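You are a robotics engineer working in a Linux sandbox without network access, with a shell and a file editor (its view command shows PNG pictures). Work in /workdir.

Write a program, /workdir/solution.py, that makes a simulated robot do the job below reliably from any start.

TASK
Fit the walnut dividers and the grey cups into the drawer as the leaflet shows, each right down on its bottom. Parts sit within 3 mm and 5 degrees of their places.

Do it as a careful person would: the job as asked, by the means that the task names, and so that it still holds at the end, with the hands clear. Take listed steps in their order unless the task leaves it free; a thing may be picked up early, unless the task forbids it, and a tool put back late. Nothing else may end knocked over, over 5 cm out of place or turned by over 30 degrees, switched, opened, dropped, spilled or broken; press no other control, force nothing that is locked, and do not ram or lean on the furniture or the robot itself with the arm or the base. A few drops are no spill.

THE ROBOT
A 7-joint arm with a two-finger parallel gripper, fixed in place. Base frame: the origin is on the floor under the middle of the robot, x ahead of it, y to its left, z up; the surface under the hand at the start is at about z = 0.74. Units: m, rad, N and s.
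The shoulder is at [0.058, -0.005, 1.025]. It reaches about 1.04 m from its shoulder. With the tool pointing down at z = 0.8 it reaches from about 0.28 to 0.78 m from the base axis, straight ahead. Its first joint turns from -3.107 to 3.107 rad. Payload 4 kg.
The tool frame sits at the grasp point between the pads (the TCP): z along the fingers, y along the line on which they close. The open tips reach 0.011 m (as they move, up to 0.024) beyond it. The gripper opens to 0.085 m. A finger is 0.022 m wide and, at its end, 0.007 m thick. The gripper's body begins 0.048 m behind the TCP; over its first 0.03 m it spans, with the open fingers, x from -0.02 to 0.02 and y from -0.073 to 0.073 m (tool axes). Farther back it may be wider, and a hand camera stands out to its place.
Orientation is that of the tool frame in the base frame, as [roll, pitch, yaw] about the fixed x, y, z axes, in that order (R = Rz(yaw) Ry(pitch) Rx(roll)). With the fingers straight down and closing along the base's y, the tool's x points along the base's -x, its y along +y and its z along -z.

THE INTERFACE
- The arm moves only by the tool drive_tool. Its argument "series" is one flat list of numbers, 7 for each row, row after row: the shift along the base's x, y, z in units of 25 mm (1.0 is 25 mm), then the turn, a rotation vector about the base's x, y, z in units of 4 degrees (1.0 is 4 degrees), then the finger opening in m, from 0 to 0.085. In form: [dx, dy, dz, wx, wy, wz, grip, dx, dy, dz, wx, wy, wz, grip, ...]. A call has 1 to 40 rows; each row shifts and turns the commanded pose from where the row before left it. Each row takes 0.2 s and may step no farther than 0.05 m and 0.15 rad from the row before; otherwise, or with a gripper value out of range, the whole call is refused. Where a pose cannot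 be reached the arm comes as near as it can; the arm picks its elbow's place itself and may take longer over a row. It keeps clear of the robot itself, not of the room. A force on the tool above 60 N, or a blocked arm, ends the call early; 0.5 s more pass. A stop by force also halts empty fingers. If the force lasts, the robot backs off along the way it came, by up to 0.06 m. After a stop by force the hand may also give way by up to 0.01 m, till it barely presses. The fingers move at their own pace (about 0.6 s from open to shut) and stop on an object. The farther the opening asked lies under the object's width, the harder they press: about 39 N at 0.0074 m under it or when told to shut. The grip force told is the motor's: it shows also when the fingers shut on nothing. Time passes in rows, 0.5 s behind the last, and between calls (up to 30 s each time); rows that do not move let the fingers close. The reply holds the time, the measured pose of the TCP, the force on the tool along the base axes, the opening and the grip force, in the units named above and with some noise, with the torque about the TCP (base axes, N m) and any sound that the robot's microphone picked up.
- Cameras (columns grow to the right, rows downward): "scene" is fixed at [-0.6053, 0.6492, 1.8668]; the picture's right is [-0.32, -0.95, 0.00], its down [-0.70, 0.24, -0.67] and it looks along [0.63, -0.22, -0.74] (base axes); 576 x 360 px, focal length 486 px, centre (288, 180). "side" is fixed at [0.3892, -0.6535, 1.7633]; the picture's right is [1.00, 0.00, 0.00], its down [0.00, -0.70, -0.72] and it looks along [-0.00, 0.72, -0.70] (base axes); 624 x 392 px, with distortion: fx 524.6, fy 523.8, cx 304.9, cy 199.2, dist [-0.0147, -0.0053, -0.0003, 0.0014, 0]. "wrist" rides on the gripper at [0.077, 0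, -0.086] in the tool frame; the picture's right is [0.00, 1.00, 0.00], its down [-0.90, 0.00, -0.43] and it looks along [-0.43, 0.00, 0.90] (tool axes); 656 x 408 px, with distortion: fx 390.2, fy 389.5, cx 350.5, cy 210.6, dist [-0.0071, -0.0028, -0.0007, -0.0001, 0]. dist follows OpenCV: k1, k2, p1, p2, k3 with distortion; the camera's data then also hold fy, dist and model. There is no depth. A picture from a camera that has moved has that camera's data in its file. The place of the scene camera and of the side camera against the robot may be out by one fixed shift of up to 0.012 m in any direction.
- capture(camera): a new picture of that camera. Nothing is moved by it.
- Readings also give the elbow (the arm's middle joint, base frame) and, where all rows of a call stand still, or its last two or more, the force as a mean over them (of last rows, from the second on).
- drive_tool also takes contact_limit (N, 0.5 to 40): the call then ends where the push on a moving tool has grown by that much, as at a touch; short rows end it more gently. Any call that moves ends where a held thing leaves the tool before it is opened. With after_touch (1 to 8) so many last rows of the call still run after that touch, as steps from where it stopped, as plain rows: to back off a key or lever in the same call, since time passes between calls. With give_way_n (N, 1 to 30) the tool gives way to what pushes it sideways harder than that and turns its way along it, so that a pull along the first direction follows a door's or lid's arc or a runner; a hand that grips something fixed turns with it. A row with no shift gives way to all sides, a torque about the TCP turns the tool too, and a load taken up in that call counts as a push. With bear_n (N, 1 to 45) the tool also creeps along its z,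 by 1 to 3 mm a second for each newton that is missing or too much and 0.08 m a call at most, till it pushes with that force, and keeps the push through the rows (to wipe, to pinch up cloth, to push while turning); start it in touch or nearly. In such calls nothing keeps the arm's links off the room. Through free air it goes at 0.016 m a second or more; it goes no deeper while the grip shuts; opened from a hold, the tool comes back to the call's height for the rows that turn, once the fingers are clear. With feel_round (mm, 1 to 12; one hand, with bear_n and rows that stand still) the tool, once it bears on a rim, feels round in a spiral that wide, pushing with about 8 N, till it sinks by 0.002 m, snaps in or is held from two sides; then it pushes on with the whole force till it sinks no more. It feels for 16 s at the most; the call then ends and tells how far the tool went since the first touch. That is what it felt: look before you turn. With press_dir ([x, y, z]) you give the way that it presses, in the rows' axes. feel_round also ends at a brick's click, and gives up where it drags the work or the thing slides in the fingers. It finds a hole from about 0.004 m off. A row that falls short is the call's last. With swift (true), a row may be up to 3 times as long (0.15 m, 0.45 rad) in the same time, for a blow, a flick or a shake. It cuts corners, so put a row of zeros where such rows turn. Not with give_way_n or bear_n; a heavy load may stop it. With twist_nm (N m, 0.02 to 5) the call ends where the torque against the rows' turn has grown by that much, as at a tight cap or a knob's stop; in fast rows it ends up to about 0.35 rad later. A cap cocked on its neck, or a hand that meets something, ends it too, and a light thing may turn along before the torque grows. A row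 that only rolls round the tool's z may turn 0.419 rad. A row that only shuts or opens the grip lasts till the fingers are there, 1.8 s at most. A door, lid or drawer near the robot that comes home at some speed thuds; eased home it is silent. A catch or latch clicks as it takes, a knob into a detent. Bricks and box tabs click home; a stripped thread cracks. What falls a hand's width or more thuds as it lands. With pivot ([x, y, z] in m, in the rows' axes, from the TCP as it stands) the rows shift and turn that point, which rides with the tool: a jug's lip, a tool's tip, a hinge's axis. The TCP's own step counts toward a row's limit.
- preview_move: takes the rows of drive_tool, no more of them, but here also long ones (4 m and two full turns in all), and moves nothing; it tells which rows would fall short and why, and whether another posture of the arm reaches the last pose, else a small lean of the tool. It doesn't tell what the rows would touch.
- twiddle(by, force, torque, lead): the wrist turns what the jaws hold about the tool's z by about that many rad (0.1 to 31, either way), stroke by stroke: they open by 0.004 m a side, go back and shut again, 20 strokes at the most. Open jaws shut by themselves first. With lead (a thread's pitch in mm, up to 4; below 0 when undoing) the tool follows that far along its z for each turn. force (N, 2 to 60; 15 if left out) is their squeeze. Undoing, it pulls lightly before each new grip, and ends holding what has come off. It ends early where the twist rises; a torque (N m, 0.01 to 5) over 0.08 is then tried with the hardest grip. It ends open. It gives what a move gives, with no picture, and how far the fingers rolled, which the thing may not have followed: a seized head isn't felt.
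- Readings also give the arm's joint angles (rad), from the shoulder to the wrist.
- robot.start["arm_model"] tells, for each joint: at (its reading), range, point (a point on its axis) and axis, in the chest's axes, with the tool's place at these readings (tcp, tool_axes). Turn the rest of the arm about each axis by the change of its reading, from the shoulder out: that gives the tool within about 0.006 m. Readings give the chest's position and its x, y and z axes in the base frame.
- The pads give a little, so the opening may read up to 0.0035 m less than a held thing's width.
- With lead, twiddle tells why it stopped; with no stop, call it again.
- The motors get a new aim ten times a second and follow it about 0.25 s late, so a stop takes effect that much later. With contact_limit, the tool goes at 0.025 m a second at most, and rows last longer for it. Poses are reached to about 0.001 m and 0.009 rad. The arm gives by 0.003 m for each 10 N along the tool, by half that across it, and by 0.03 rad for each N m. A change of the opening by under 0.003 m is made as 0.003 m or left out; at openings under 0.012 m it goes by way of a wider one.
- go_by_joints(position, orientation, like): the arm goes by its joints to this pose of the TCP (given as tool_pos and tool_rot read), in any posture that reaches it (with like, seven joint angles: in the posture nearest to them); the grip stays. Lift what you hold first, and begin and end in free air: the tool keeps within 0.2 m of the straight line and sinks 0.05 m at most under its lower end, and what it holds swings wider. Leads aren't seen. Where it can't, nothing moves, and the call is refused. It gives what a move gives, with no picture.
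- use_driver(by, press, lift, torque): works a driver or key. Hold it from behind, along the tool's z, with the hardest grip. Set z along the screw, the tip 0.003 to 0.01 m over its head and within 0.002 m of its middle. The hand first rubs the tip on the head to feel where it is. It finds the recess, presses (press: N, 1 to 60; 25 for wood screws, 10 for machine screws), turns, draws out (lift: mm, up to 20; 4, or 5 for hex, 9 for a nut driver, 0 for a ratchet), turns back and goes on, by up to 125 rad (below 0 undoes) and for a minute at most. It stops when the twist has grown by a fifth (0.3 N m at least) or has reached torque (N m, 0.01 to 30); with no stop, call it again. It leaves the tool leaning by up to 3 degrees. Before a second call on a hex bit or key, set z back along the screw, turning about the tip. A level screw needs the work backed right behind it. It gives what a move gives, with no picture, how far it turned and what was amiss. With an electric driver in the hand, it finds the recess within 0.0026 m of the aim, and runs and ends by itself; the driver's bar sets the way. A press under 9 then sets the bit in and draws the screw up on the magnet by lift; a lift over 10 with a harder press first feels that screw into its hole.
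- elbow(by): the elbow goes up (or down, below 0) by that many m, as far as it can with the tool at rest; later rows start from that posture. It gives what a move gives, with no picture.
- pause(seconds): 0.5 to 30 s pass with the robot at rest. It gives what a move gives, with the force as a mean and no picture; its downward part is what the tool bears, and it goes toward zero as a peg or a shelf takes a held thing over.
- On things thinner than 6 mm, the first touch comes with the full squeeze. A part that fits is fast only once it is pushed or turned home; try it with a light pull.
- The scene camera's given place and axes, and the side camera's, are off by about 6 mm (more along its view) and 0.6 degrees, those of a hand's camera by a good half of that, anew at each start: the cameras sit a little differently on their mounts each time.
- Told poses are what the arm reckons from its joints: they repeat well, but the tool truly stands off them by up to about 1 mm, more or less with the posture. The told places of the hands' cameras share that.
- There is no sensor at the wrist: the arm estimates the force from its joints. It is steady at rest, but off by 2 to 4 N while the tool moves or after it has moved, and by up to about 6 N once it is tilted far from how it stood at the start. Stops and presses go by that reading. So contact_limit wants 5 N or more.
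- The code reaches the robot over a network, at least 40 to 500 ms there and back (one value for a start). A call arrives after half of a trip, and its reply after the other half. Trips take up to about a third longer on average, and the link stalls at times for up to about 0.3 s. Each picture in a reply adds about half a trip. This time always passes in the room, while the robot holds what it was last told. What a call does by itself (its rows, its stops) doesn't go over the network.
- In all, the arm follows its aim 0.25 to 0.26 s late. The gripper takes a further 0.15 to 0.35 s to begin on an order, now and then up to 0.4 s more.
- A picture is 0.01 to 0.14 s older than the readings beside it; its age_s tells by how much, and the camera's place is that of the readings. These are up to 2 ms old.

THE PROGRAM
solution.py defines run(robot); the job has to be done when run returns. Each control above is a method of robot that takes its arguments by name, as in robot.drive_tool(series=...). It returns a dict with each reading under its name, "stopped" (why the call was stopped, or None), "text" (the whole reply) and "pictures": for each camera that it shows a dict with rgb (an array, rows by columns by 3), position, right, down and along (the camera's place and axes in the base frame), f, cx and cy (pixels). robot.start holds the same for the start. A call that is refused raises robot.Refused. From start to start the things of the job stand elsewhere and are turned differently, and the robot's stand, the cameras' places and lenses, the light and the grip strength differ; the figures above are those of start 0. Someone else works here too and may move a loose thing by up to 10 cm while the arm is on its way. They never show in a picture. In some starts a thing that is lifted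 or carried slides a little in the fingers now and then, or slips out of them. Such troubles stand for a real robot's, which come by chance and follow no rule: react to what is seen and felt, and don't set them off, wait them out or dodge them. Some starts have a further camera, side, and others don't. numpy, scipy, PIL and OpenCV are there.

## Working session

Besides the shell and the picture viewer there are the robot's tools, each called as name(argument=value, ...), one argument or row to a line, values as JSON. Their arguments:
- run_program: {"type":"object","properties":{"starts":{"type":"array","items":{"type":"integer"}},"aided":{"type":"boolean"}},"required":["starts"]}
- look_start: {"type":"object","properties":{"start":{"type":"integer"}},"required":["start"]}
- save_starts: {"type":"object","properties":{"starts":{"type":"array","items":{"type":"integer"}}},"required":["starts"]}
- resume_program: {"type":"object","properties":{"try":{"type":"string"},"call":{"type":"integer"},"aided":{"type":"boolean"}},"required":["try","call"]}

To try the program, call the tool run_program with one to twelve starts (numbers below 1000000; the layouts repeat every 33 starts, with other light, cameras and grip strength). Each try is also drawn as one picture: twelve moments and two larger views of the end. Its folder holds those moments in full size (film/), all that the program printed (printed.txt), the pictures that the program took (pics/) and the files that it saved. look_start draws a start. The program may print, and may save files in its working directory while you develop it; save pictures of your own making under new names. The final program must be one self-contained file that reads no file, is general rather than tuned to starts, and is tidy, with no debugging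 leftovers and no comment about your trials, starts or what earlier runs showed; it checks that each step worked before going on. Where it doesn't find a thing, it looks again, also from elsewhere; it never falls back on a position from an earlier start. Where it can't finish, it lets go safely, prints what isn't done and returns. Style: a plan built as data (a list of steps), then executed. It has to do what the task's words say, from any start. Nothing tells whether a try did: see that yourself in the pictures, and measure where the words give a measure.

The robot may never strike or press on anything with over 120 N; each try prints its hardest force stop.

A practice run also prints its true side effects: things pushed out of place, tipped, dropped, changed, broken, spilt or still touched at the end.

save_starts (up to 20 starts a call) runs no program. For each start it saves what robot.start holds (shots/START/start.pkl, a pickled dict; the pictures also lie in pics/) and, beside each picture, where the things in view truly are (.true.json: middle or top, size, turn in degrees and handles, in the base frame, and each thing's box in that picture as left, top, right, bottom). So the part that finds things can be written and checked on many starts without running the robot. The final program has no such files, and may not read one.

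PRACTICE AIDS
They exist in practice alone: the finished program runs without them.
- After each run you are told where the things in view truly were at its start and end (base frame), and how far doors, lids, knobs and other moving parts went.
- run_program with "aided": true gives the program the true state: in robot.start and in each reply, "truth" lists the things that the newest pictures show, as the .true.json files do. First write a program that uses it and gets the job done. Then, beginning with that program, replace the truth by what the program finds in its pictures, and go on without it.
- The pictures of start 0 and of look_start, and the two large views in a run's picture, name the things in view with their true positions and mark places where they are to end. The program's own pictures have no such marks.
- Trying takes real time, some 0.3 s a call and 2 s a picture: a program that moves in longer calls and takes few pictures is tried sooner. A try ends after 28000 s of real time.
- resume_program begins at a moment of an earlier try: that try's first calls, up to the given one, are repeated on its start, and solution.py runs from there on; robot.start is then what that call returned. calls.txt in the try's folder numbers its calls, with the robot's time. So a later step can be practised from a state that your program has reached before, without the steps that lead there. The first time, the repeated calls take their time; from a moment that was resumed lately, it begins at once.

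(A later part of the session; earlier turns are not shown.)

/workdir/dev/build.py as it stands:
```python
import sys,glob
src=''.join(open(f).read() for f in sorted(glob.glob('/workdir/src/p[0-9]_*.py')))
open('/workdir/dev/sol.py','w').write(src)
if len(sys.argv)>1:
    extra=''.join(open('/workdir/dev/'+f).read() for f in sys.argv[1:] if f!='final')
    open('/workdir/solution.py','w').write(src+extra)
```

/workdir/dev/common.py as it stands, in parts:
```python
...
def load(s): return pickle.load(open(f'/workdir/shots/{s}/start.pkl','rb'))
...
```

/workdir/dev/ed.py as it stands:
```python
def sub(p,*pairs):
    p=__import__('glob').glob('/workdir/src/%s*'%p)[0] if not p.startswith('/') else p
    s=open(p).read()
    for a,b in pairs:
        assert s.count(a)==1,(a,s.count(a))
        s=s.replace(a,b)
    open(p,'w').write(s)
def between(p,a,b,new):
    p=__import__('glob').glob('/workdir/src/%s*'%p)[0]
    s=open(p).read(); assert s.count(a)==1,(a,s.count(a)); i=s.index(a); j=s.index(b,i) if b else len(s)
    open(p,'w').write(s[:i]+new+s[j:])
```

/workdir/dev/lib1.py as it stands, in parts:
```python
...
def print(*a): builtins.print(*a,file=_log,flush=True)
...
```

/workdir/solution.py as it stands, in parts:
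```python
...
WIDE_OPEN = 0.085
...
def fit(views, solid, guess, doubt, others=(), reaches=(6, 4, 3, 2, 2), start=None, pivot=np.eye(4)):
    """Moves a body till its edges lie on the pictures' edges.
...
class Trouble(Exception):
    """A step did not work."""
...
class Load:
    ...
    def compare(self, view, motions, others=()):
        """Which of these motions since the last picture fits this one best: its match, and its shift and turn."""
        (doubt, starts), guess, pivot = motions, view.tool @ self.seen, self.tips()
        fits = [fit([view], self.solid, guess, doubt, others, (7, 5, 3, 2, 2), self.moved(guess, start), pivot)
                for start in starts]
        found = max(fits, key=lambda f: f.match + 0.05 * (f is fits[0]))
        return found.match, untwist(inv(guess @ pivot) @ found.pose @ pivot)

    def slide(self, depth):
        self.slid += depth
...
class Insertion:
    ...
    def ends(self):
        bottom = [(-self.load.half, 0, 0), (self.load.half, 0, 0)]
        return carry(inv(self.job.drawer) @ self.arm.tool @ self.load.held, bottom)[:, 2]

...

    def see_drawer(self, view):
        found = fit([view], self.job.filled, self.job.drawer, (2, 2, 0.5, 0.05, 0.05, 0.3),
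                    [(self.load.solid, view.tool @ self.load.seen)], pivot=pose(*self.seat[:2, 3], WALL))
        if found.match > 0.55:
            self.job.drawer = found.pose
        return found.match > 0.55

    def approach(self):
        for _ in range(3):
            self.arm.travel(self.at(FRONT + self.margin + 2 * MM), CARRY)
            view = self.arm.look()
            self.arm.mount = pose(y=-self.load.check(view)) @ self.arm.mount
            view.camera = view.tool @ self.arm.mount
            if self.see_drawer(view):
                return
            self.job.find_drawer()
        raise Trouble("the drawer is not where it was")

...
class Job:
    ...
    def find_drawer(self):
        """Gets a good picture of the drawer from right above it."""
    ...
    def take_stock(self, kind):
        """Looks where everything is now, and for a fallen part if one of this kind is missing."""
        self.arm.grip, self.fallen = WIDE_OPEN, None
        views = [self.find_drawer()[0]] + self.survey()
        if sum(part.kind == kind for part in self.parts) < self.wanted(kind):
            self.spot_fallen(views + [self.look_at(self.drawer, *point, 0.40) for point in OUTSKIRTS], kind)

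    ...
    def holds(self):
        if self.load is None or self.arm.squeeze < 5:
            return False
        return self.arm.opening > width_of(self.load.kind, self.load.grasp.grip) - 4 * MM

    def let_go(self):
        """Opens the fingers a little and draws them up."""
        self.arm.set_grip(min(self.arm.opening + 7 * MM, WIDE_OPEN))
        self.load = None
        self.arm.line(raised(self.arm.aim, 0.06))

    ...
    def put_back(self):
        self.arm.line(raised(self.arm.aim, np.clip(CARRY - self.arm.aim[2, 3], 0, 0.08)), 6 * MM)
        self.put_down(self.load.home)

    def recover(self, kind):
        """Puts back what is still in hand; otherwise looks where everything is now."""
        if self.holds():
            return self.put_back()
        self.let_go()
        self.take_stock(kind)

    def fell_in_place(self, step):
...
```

```bash
cd /workdir/dev; cat > seq.py <<'EOF'
import sys,glob,json,os
import numpy as np
for d in sorted(glob.glob('/workdir/runs/%s*'%sys.argv[1])):
    calls=[l.split() for l in open(d+'/calls.txt')]
    pics=sorted(f for f in glob.glob(d+'/pics/*.json') if not os.path.basename(f).startswith('000'))
    k=0; n=0; out=[]
    for c in calls:
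        if c[-1]=='capture':
            j=json.load(open(pics[k])); k+=1
            out.append((k,n,j['position'][2],int(c[0]))); n=0
        else: n+=1
    # runs of high pictures
    s=''; i=0
    print('==',d.split('/')[-1])
    print(' '.join('%d%s'%(n,'H' if z>1.1 else '') +('[p%d]'%k if k%10==0 else '') for k,n,z,c in out[15:]))
EOF
python3 seq.py 040
```

```text
== 040_start334
1H 3 5 9 7H[p20] 1 5 3 7 1 5 3 1 7 1[p30] 5 3 1 7 5 3 7 5 3 7[p40] 5 3 1 7 5 3 1 7 5 3[p50] 1 7 5 3 1 7 5 3 1 7[p60] 5 3 1 7 5 3 1
== 040_start335
1H 1 5 4 7H[p20] 1 5 3 7 1 5 3 1 7 1[p30] 5 3 1 7 5 3 7 5 3 7[p40] 5 3 1 7 5 3 1 7 5 3[p50] 1 7 5 3 1 7 5 3 1 7[p60] 7H 1H 1H 1H 1H 1H 1H 1H 1H 1H[p70] 1 5 3 1 7 5 3 1
== 040_start337
1H 1 5 9 7H[p20] 1 9H 1H 3H 1H 1H 1H 1H 1H 1H[p30] 1H 1H 1 5 8 9 3 5 3 1[p40] 7 1 5 3 1 7 5 3 7 5[p50] 3 7 5 3 1 7 5 3 1 7[p60] 5 3 1 7 5 3 1 2 6 5[p70] 3 1 7 5 3 1 7 5 3 1[p80] 7 5 3 1
== 040_start338
1H 1 5 3 7H[p20] 1 5 9 9 3 5 3 1 7 1[p30] 5 3 1 7 5 3 7 5 3 7[p40] 5 3 1 7 5 3 1 7 5 3[p50] 1 7 8H 1H 3H 1H 1H 1H 1H 1H[p60] 1H 1H 1H 1H 1 1 3 7 8 5[p70] 3 1 7 5 3 1 7 5 3 1[p80] 7 5 3 1
== 040_start340
1H 3 5 3 7H[p20] 1 5 3 7 1 5 3 1 7 1[p30] 5 3 1 7 5 3 7 5 3 7[p40] 5 3 1 7 5 3 1 7 5 3[p50] 1 7 5 3 1 7 8H 1H 1H 1H[p60] 1H 1H 1H 1H 1H 1H 1 5 3 1[p70] 7 5 3 1 7 5 3 1
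== 040_start341
1H 3 5 6 7H[p20] 1 5 6 7 1 5 3 1 7 1[p30] 5 3 1 9 5 3 7 5 3 7[p40] 5 3 1 7 5 3 1 7 7H 1H[p50] 1H 1H 3H 1H 1H 1H 1H 3H 1 5[p60] 3 4 1 7 5 3 1 7 5 3[p70] 1 7 5 3 1 7 5 3 1
== 040_start343
1H 1 5 7 9H[p20] 1 5 4 7 3 5 3 1 7 1[p30] 5 3 1 7 5 3 7 5 3 7[p40] 5 3 1 7 5 3 1 7 5 3[p50] 1 7 5 3 1 9 5 3 1 7[p60] 5 3 1 7 5 3 1
== 040_start344
1H 3 5 3 7H[p20] 1 5 3 7 3 5 3 1 7 1[p30] 5 3 1 7 5 3 7 5 3 7[p40] 5 3 1 7 5 3 1 7 8H 1H[p50] 1H 1H 1H 1H 3H 1H 1H 1H 1 5[p60] 3 1 7 5 3 1 9 5 3 1[p70] 7 5 3 1 7 10H 3H 1H 1H 1H[p80] 1H 3H 1H 1H 1H 1H 3H 1 1 3[p90] 7 8 5 3 1
== 040_start346
1H 3 5 3 7H[p20] 1 5 5 7 1 5 3 1 9 1[p30] 5 3 1 7 5 3 7 5 3 7[p40] 5 3 1 7 5 3 1 7 5 3[p50] 1 7 5 3 1 9 5 3 1 7[p60] 7H 1H 1H 1H 1H 1H 3H 1H 1H 1H[p70] 3 5 3 1 7 5 3 1
== 040_start347
3H 3 5 5 7H[p20] 1 5 4 7 1 5 5 1 9 1[p30] 5 3 1 7 5 3 7 5 3 7[p40] 5 3 1 7 5 3 1 7 5 3[p50] 1 7 5 3 1 9 5 3 1 7[p60] 5 2 6 3H 1H 1H 1H 1H 1H 3H[p70] 1H 1H 1H 3 5 3 1 7 5 3[p80] 1
== 040_start349
1H 3 5 5 7H[p20] 3 5 6 7 3 5 5 1 7 1[p30] 5 3 1 7 5 3 7 5 3 7[p40] 5 3 1 7 5 3 1 7 5 3[p50] 1 7 5 3 1 7 5 3 1 7[p60] 5 3 1 7 8H 1H 1H 1H 1H 1H[p70] 1H 1H 1H 1H 1H 1H 1 3 3 1[p80] 3 3 5 8 1 3 7 8 5 3[p90] 1
== 040_start350
1H 3 5 3 7H[p20] 1 5 3 5 7 1 5 3 1 7[p30] 1 5 3 1 7 5 3 7 5 3[p40] 7 5 3 1 7 5 3 1 7 8H[p50] 1H 1H 1H 1H 1H 1H 1H 1H 1H 1H[p60] 1H 1 3 1 5 8 5 3 1 7[p70] 5 3 1 7 5 3 1 7 5 3[p80] 1 7 5 3 1
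```

```bash
cd /workdir/dev; cat pv.py; python3 - <<'EOF'
import cv2,numpy as np,glob
def sheet(name,items,cols,w=400):
    ims=[]
    for s,p in items:
        f=glob.glob('/workdir/runs/040_start%d/pics/%03d_*.png'%(s,p))[0]
        im=cv2.imread(f); im=cv2.resize(im,(w,int(w*408/656)),interpolation=cv2.INTER_AREA)
        cv2.putText(im,'%d:%d'%(s,p),(4,16),0,0.55,(0,255,255),2); ims.append(im)
    while len(ims)%cols: ims.append(ims[0]*0)
    cv2.imwrite('/workdir/v/%s.png'%name,np.vstack([np.hstack(ims[i:i+cols]) for i in range(0,len(ims),cols)]))
sheet('f040a',[(347,60),(347,61),(347,62),(347,63),(338,64),(344,87),(349,78),(349,83),(350,63)],3)
EOF
```

```text
# usage: pv.py NAME COLS run:picnumber ...   (numbers as pN in the log)
from common import *
import sys
ims=[];cache={}
for a in sys.argv[3:]:
    r,n=a.split(':'); d=glob.glob('/workdir/runs/%s*'%r)[0]
    if d not in cache: cache={d:[list(x[2]['pictures'].values())[0]['rgb'] for x in record(d)[1] if x[2].get('pictures')]}
    im=cv2.imdecode(cache[d][int(n)-1],1); ims.append(cv2.putText(im.copy(),a,(5,15),0,0.5,(255,0,0),1))
save(sys.argv[1],sheet(ims,int(sys.argv[2])))Traceback (most recent call last):
  File "<stdin>", line 10, in <module>
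  File "<stdin>", line 5, in sheet
IndexError: list index out of range
```

View /workdir/v/f040a.png

```text
The path /workdir/v/f040a.png does not exist. Please provide a valid path.
```

```bash
cd /workdir/dev; ls ../runs/040_start347/pics | grep png | tr '\n' ' ' | cut -c1-400; cat > fs.py <<'EOF'
# usage: fs.py NAME COLS RUN start:pic ...  (pictures of a clean run, counted from 1)
import cv2,numpy as np,glob,sys,os
name,cols,run=sys.argv[1],int(sys.argv[2]),sys.argv[3]; w=1200//cols; ims=[]
for a in sys.argv[4:]:
    s,p=map(int,a.split(':'))
    f=sorted(f for f in glob.glob('/workdir/runs/%s_start%d/pics/*.png'%(run,s)) if not os.path.basename(f).startswith('000'))[p-1]
    im=cv2.resize(cv2.imread(f),(w,int(w*408/656)),interpolation=cv2.INTER_AREA)
    cv2.putText(im,a,(4,16),0,0.55,(0,255,255),2); ims.append(im)
while len(ims)%cols: ims.append(ims[0]*0)
cv2.imwrite('/workdir/v/%s.png'%name,np.vstack([np.hstack(ims[i:i+cols]) for i in range(0,len(ims),cols)]))
EOF
python3 fs.py f040a 3 040 347:60 347:61 347:62 347:63 338:66 344:88 349:78 349:82 350:63
```

```text
000_scene.png 000_side.png 000_wrist.png 001_scene.png 004_wrist.png 009_wrist.png 012_wrist.png 014_wrist.png 017_wrist.png 022_wrist.png 025_wrist.png 027_wrist.png 030_wrist.png 035_wrist.png 037_wrist.png 040_wrist.png 042_wrist.png 045_wrist.png 051_wrist.png 056_wrist.png 064_wrist.png 071_wrist.png 081_wrist.png 084_wrist.png 091_wrist.png 097_wrist.png 107_wrist.png 109_wrist.png 117_wrist
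```

View /workdir/v/f040a.png

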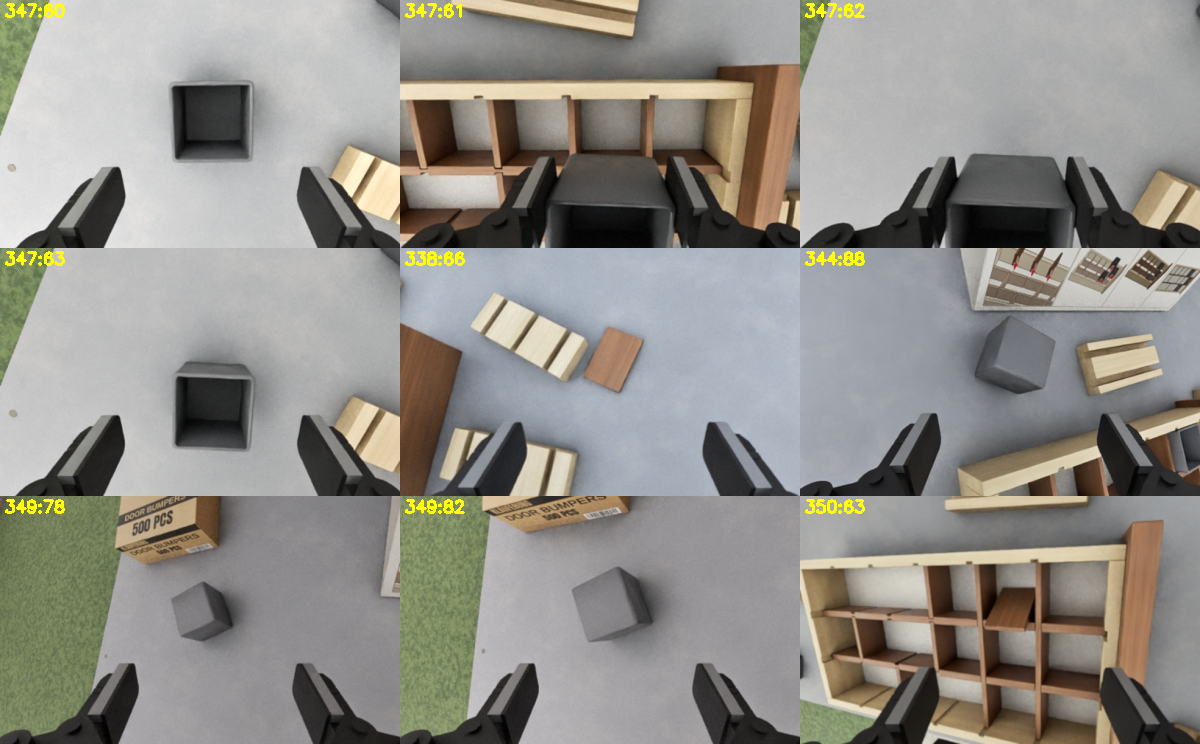

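```bash
cd /workdir/dev; python3 fs.py f040b 3 040 347:60 347:61 347:62 347:63 347:74 347:75 347:57 347:56 347:79; python3 - <<'EOF'
import glob,json,os
fs=sorted(f for f in glob.glob('/workdir/runs/040_start347/pics/*.json') if not os.path.basename(f).startswith('000'))
for p in (56,57,60,61,62,63,74,75,78,79):
    j=json.load(open(fs[p-1])); print(p,os.path.basename(fs[p-1]),j['position'],j['along'])
EOF
awk '$1>=275 && $1<=300' ../runs/040_start347/calls.txt | tr '\n' ';'
```

```text
56 292_wrist.json [0.055, 0.6505, 0.9574] [-0.2431, -0.3535, -0.9033]
57 299_wrist.json [0.4011, 0.34, 0.9774] [-0.3067, -0.3097, -0.9]
60 314_wrist.json [0.0406, 0.809, 0.963] [-0.0739, -0.1782, -0.9812]
61 320_wrist.json [0.4824, 0.4203, 0.9927] [-0.1653, -0.1685, -0.9717]
62 323_wrist.json [0.0416, 0.8338, 0.9381] [-0.0632, -0.226, -0.9721]
63 331_wrist.json [0.0361, 0.8093, 0.9623] [-0.0685, -0.174, -0.9824]
74 360_wrist.json [0.0322, 0.7934, 0.9625] [-0.0972, -0.2454, -0.9646]
75 367_wrist.json [0.4867, 0.4269, 0.9886] [-0.2116, -0.2166, -0.9531]
78 382_wrist.json [0.2058, 0.815, 0.9557] [0.0853, 0.0837, -0.9928]
79 388_wrist.json [0.4488, 0.2813, 1.0067] [0.0755, -0.0848, -0.9935]
275 573.5 s drive_tool;276 573.9 s capture;277 575.5 s drive_tool;278 580.3 s drive_tool;279 580.6 s capture;280 581.9 s go_by_joints;281 583.6 s drive_tool;282 587.8 s drive_tool;283 589.2 s drive_tool;284 590.6 s drive_tool;285 593.6 s drive_tool;286 593.9 s capture;287 595.4 s drive_tool;288 596.8 s drive_tool;289 601.0 s drive_tool;290 601.3 s capture;291 605.9 s drive_tool;292 606.2 s capture;293 608.8 s drive_tool;294 609.0 s capture;295 611.8 s drive_tool;296 612.1 s capture;297 614.4 s drive_tool;298 614.7 s capture;299 617.5 s drive_tool;300 617.8 s capture;
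```

View /workdir/v/f040b.png

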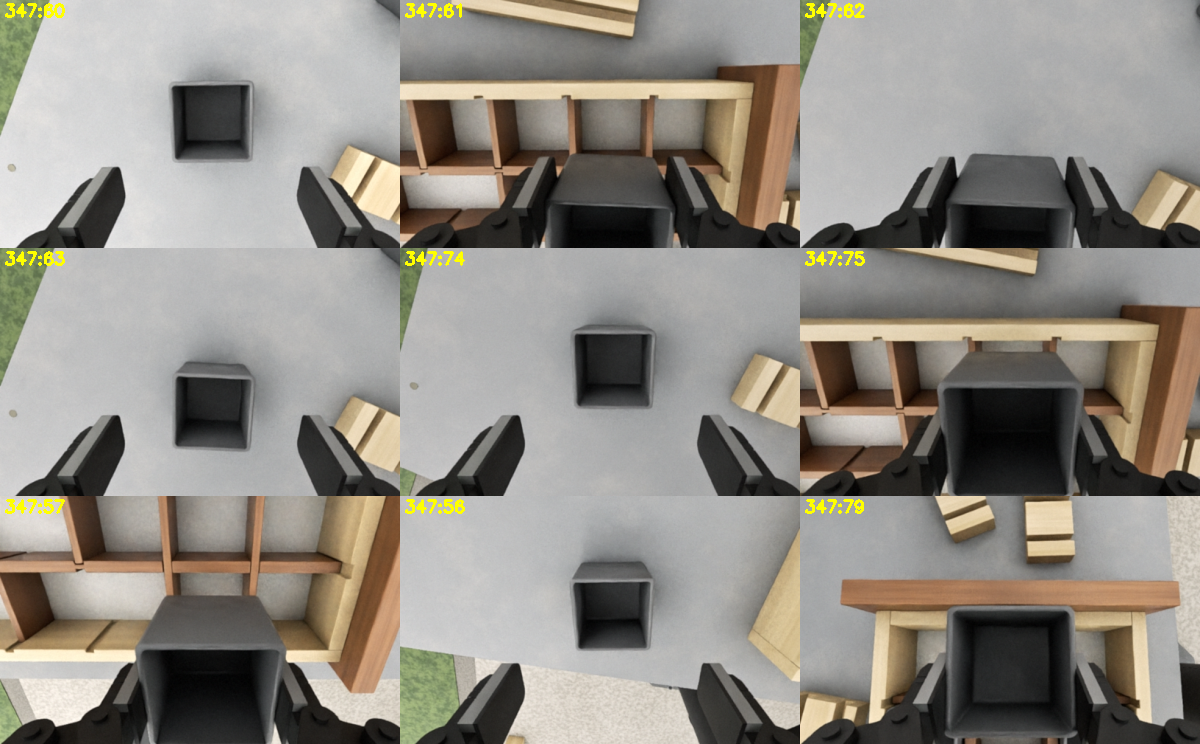

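```bash
cd /workdir/dev; python3 - <<'EOF'
import glob,json,os
import numpy as np
ev={335:(60,71),337:(21,33),338:(52,69),340:(56,67),341:(48,59),344:(48,59,75,91),346:(60,71),349:(64,88),350:(49,66)}
for s,ps in ev.items():
    d='/workdir/runs/040_start%d'%s
    fs=sorted(f for f in glob.glob(d+'/pics/*.json') if not os.path.basename(f).startswith('000'))
    calls=[l.split() for l in open(d+'/calls.txt')]; caps=[i for i,c in enumerate(calls) if c[-1]=='capture']
    for k,p in enumerate(ps):
        j=json.load(open(fs[p-1])); i=caps[p-1]
        t=[float(c[1]) for c in calls[i:caps[p]+1]]
        print(s,p,'call',i+1,j['position'],np.round(np.diff(t),1))
EOF
python3 fs.py f040c 4 040 335:60 335:71 346:60 346:71 340:56 340:67 341:48 341:59 344:48 344:59 337:21 337:33
```

```text
335 60 call 258 [0.6853, 0.0443, 0.9546] [2.  2.3 1.6 1.1 1.3 1.2 4.1 0.2]
335 71 call 286 [0.5945, 0.0365, 0.9557] [2.  2.2 1.7 2.2 4.3 0.2]
337 21 call 69 [0.6506, -0.4132, 1.0616] [3.  2.2 1.4 2.  1.2 1.2 2.1 1.5 3.6 0.1]
337 33 call 103 [0.6476, -0.4139, 1.0604] [2.9 2.4 1.4 2.2 3.  0.1]
338 52 call 230 [0.6421, -0.52, 0.9601] [1.7 2.2 1.3 2.2 1.  1.4 1.5 3.4 0.1]
338 69 call 288 [0.6526, 0.2067, 0.9569] [1.7 2.2 1.4 2.1 2.6 0.1]
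340 56 call 245 [0.4409, 0.5505, 0.951] [2.3 2.6 2.1 2.5 2.5 1.9 1.7 3.2 0.6]
340 67 call 274 [0.5082, 0.415, 0.9514] [2.7 2.7 1.9 2.6 4.2 0.6]
341 48 call 207 [0.6777, -0.1381, 0.9578] [2.4 2.3 1.4 2.6 1.4 1.2 3.5 0.2]
341 59 call 239 [0.6704, -0.1399, 0.9579] [1.9 2.2 1.5 2.2 3.9 0.1]
344 48 call 203 [0.6613, 0.242, 0.9423] [2.3 2.3 1.5 2.3 0.9 1.8 1.3 3.6 0.1]
344 59 call 234 [0.6665, 0.2482, 0.9435] [2.3 2.3 1.5 2.4 4.  0.1]
344 75 call 316 [0.1429, 0.8044, 0.9509] [1.9 2.3 1.6 2.3 2.7 1.5 1.3 2.  1.8 2.8 0.2]
344 91 call 371 [0.6018, 0.2174, 0.8338] [1.2 1.5 4.  1.5 1.3 2.4 0.9 4.1 0.2]
346 60 call 267 [-0.0171, 0.8154, 0.9533] [1.7 2.1 1.6 2.2 1.1 1.3 4.2 0.2]
346 71 call 299 [-0.0097, 0.8065, 0.951] [1.7 2.9 1.6 2.9 4.8 0.1]
349 64 call 294 [0.7657, 0.4818, 0.9441] [2.  2.4 1.8 2.5 1.9 1.7 1.6 3.6 0.3]
349 88 call 383 [0.5358, -0.3762, 0.9447] [2.  2.4 1.7 2.4 3.5 0.3]
350 49 call 207 [0.4698, -0.3145, 0.9485] [1.9 2.4 2.1 2.4 3.2 1.7 1.5 2.4 0.3]
350 66 call 261 [0.4583, -0.3568, 0.9478] [2.4 2.5 1.8 2.4 4.7 0.4]
```

View /workdir/v/f040c.png

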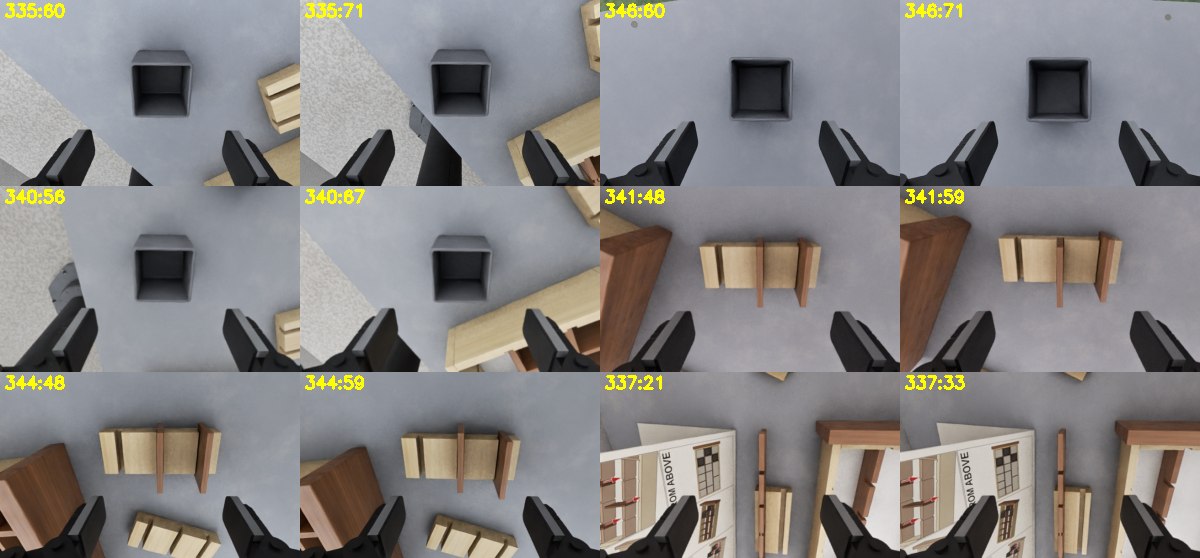

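```bash
cd /workdir/dev; python3 - <<'EOF'
import glob,re,numpy as np
A=[];C=[];H={}
for f in glob.glob('/workdir/runs/03[5-9]*/log.txt'):
    prev=None;kind=None
    for l in open(f):
        w=l.split()
        if len(w)<4: continue
        if w[2]=='PICK': kind=w[3]
        if w[2]=='hand': H.setdefault(kind,[]).append(float(w[3]))
        if w[2]=='drawer' and 'ends' in l: (A if prev=='hand' else C).append((float(w[3]),f.split('/')[-2],w[0],kind))
        prev=w[2]
for n,X in (('approach',A),('clear',C)):
    X.sort(); print(n,len(X),np.percentile([x[0] for x in X],[0,0.5,2,10,50]),X[:6])
for k,v in H.items(): print(k,len(v),np.sort(v)[:10],np.median(v))
EOF
cat xdrop.py; cat resume.py; cat common.py | head -40
```

```text
approach 498 [0.16    0.21485 0.72    0.81    0.87   ] [(0.16, '037_start54', '#217', 'crossbar'), (0.18, '037_start50', '#252', 'short'), (0.21, '037_start52', '#661', 'short'), (0.22, '037_start51', '#346', 'short'), (0.29, '037_start49', '#462', 'cup'), (0.68, '038_start164', '#298', 'cup')]
clear 871 [0.59   0.6435 0.69   0.74   0.82  ] [(0.59, '039_start216', '#291', 'cup'), (0.59, '039_start216', '#293', 'cup'), (0.61, '038_start158', '#172', 'short'), (0.64, '038_start157', '#312', 'cup'), (0.64, '039_start207', '#325', 'cup'), (0.65, '038_start159', '#422', 'cup')]
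long 74 [0.79 0.79 0.8  0.82 0.82 0.83 0.84 0.85 0.85 0.85] 0.9
crossbar 76 [0.9  0.9  0.9  0.92 0.92 0.92 0.94 0.94 0.94 0.94] 0.96
short 235 [0.52 0.65 0.65 0.69 0.81 0.81 0.81 0.81 0.86 0.86] 0.97
cup 114 [0.29 0.35 0.44 0.44 0.46 0.47 0.47 0.47 0.47 0.47] 0.545


# ---- practice: let parts fall, to have fallen parts to work on
class Dropper:
    def __init__(s, job): s.job, s.real, s.row, s.n = job, job.arm.robot, None, 0
    def __getattr__(s, n): return getattr(s.real, n)
    def drive_tool(s, series, **k):
        job = s.job
        if job.load is None or s.row is None or not job.load.grasp.goal[2, 2] > 0.99 or k: return s.real.drive_tool(series=series, **k)
        rows = np.array(series).reshape(-1, 7)
        if s.n >= 8: s.row = min(s.row, s.n + len(rows) - 3)
        for i in range(len(rows)):
            s.n += 1
            if s.n >= s.row: rows[i, 6] = width_of(job.load.kind, job.load.grasp.grip) + 0.008
            if s.n >= s.row + 3: rows = rows[:i + 1]; break
        rep = s.real.drive_tool(series=rows.ravel().tolist(), **k)
        if s.n >= s.row:
            note("DROPPED", job.load.kind, s.row); s.row = None
            job.load = None; rep = {**rep, "stopped": "practice drop"}
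        return rep

class Enough(Exception): pass
_stock = Job.take_stock; _stocks = [0]
def _marked(job, kind):
    _stocks[0] += 1
    if _stocks[0] > 5: raise Enough
    _stock(job, kind); mark(job)
Job.take_stock = _marked

def _run(robot):
    job = Job(robot); job.calibrate(); job.survey(); job.arm.robot = dropper = Dropper(job)
    rng = np.random.default_rng(int(abs(job.drawer[:2, 3]).sum() * 1e7) % 99991)
    chosen = [rng.integers(0, 2), rng.integers(2, 4), rng.integers(4, 7), rng.integers(7, 10), rng.integers(10, 13)]
    lost = 0; moves = list(rng.permutation([n for n in range(13) if n not in chosen])[:3])
    for n, step in enumerate(PLAN):
        if n in chosen: dropper.row, dropper.n = int(rng.integers(6, 9) if rng.random() < 0.55 else rng.integers(9, 22)), 0
        elif n in moves:
            a = rng.uniform(0, 6.28); d = rng.uniform(0.01, 0.1); shift = pose(d * np.cos(a), d * np.sin(a)); turn = pose(yaw=rng.uniform(-0.2, 0.2))
            if n == moves[0]: job.drawer = shift @ job.drawer @ turn
            else: job.parts = [p._replace(pose=shift @ p.pose @ (turn if p.kind == "cup" else np.eye(4))) if p.kind == step.kind else p for p in job.parts]
            note("TIDY MOVED", "drawer" if n == moves[0] else step.kind, round(d * 1000))
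        mark(job); _stocks[0] = 0
        try: job.fit_part(step)
        except (Trouble, Enough) as t:
            note("GAVE UP", step.kind); job.withdraw(); job.fallen = None; lost += 1
            if n < 2 or lost > 1: break
            job.done.append(step)
    with suppress(Trouble): job.tidy()
    job.withdraw()
# usage: resume.py RUN INDEX extra.py... -> solution.py that restores the job at that mark and calls go(job)
import sys,glob,pickle,base64
d=glob.glob('/workdir/runs/%s*'%sys.argv[1])[0]; marks=pickle.load(open(d+'/marks.pkl','rb')); m=marks[int(sys.argv[2])]
src=''.join(open(f).read() for f in sorted(glob.glob('/workdir/src/p[0-9]_*.py')))+open('/workdir/dev/rec.py').read()
src+='''

def go(job):
    for step in PLAN[len(job.done):]:
        mark(job); job.fit_part(step)
    job.tidy(); job.withdraw()
'''+''.join(open('/workdir/dev/'+f).read() for f in sys.argv[3:])+'''

def _run(robot):
    import base64
    call, st, arm = _pk.loads(base64.b64decode(%r)); _base[:] = call, 0
    job = Job.__new__(Job); job.robot = robot; job.__dict__.update(st); job.parts = [Part(*p) for p in st["parts"]]
    job.blocks = [Part(*p) for p in st["blocks"]]; job.fallen = st["fallen"] and Part(*st["fallen"]); job.done = PLAN[:st["done"]]
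    job.first_blocks = [Part(*p) for p in st.get("first_blocks", st["blocks"])]
    job.arm = Arm.__new__(Arm); job.arm.__dict__.update(arm); job.arm.robot = robot
    job.filled = DRAWER; job.load = job.doubted = None; job.tried = []
    for step in job.done: job.filled = job.filled.joined(KINDS[step.kind].solid, seat_of(step))
    go(job)
'''%(base64.b64encode(pickle.dumps(m)))
open('/workdir/solution.py','w').write(src); print('try',d.split('/')[-1],'call',m[0])
import pickle, json, glob, numpy as np, cv2
def load(s): return pickle.load(open(f'/workdir/shots/{s}/start.pkl','rb'))
def truth(s):
    out=[]
    for f in sorted(glob.glob(f'/workdir/shots/{s}/pics/*.true.json')):
        for t in json.load(open(f))['things']:
            if not any(t['name']==o['name'] and t['centre']==o['centre'] for o in out): out.append(t)
    return out
def save(name,rgb): cv2.imwrite(f'/workdir/v/{name}.png',np.ascontiguousarray(rgb[...,::-1]))
def sheet(ims,cols):
    h=max(i.shape[0] for i in ims); w=max(i.shape[1] for i in ims)
    rows=(len(ims)+cols-1)//cols
    S=np.zeros((rows*h,cols*w,3),np.uint8)
    for k,i in enumerate(ims):
        S[k//cols*h:k//cols*h+i.shape[0],k%cols*w:k%cols*w+i.shape[1]]=i
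    return S
np.set_printoptions(precision=2,suppress=True,linewidth=200)
def draw(view,items,k=1.5,mask=False):
    import sol
    im=np.clip(view.image,0,255).astype(np.uint8)
    if mask: im[view.free==0,1]=im[view.free==0,1]//2+100
    im=cv2.resize(im,None,fx=k,fy=k,interpolation=cv2.INTER_CUBIC)
    for i,(so,T) in enumerate(items):
        for u in sol.outline(view,so,T,items[:i]+items[i+1:])[1]: cv2.circle(im,tuple(np.round(((u+.5)*k-.5)*16).astype(int)),10,(0,0,255),-1,cv2.LINE_AA,4)
    return im
def record(run):
    d=glob.glob('/workdir/runs/%03d_*'%run)[0] if isinstance(run,int) else run
    st,rec=pickle.load(open(d+'/rec.pkl','rb'))
    return st,rec
def views(run,mount,only=None):
    import sol
    from scipy.spatial.transform import Rotation
    st,rec=record(run); last=st; out=[]
    for i,(n,k,rep) in enumerate(rec):
        if 'tool_pos' in rep: last=rep
        if rep.get('pictures'):
            if only is not None and len(out)+1 not in only: out.append(None); continue
            c,p=list(rep['pictures'].items())[0]; p={**p,'rgb':cv2.imdecode(p['rgb'],1)}
            T=sol.pose(*last['tool_pos']); T[:3,:3]=Rotation.from_euler('xyz',last['tool_rot']).as_matrix()
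            v=sol.View(p,T,mount,last['opening']) if c=='wrist' else sol.View(p); v.rgb=p['rgb']; v.call=i+1; v.truth=rep.get('truth'); out.append(v)
```

```bash
cd /workdir/dev; cp /workdir/solution.py /workdir/dev/clean_040.py; cp -r ../src ../src_040; python3 - <<'EOF'
from ed import *
sub('p4',
('''    def see_drawer(self, view):
        found = fit(''','''    def see_drawer(self, view):
        """Corrects the drawer's pose by a picture. Gives the match."""
        found = fit('''),
('''        return found.match > 0.55

    def approach''','''        return found.match

    def approach'''),
('''            if self.see_drawer(view):
                return
''','''            if self.see_drawer(view) > 0.55:
                return
'''),
('''            self.see_drawer(view)
            if self.ends().max()''','''            if self.see_drawer(view) < 0.4:
                raise Trouble("the drawer has been moved")
            if self.ends().max()'''),
('''        """Puts back what is still in hand; otherwise looks where everything is now."""
        if self.holds():
            return self.put_back()
        self.let_go()
        self.take_stock(kind)
''','''        """Puts back what is still in hand and looks at the drawer, or else looks where everything is now."""
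        if self.holds():
            self.put_back()
            self.arm.grip = WIDE_OPEN
            self.find_drawer()
        else:
            self.let_go()
            self.take_stock(kind)
'''))
EOF
python3 build.py rec.py; python3 strip.py
```

```text
used once: []
lines 1684 longest 120 over 125: 0
```

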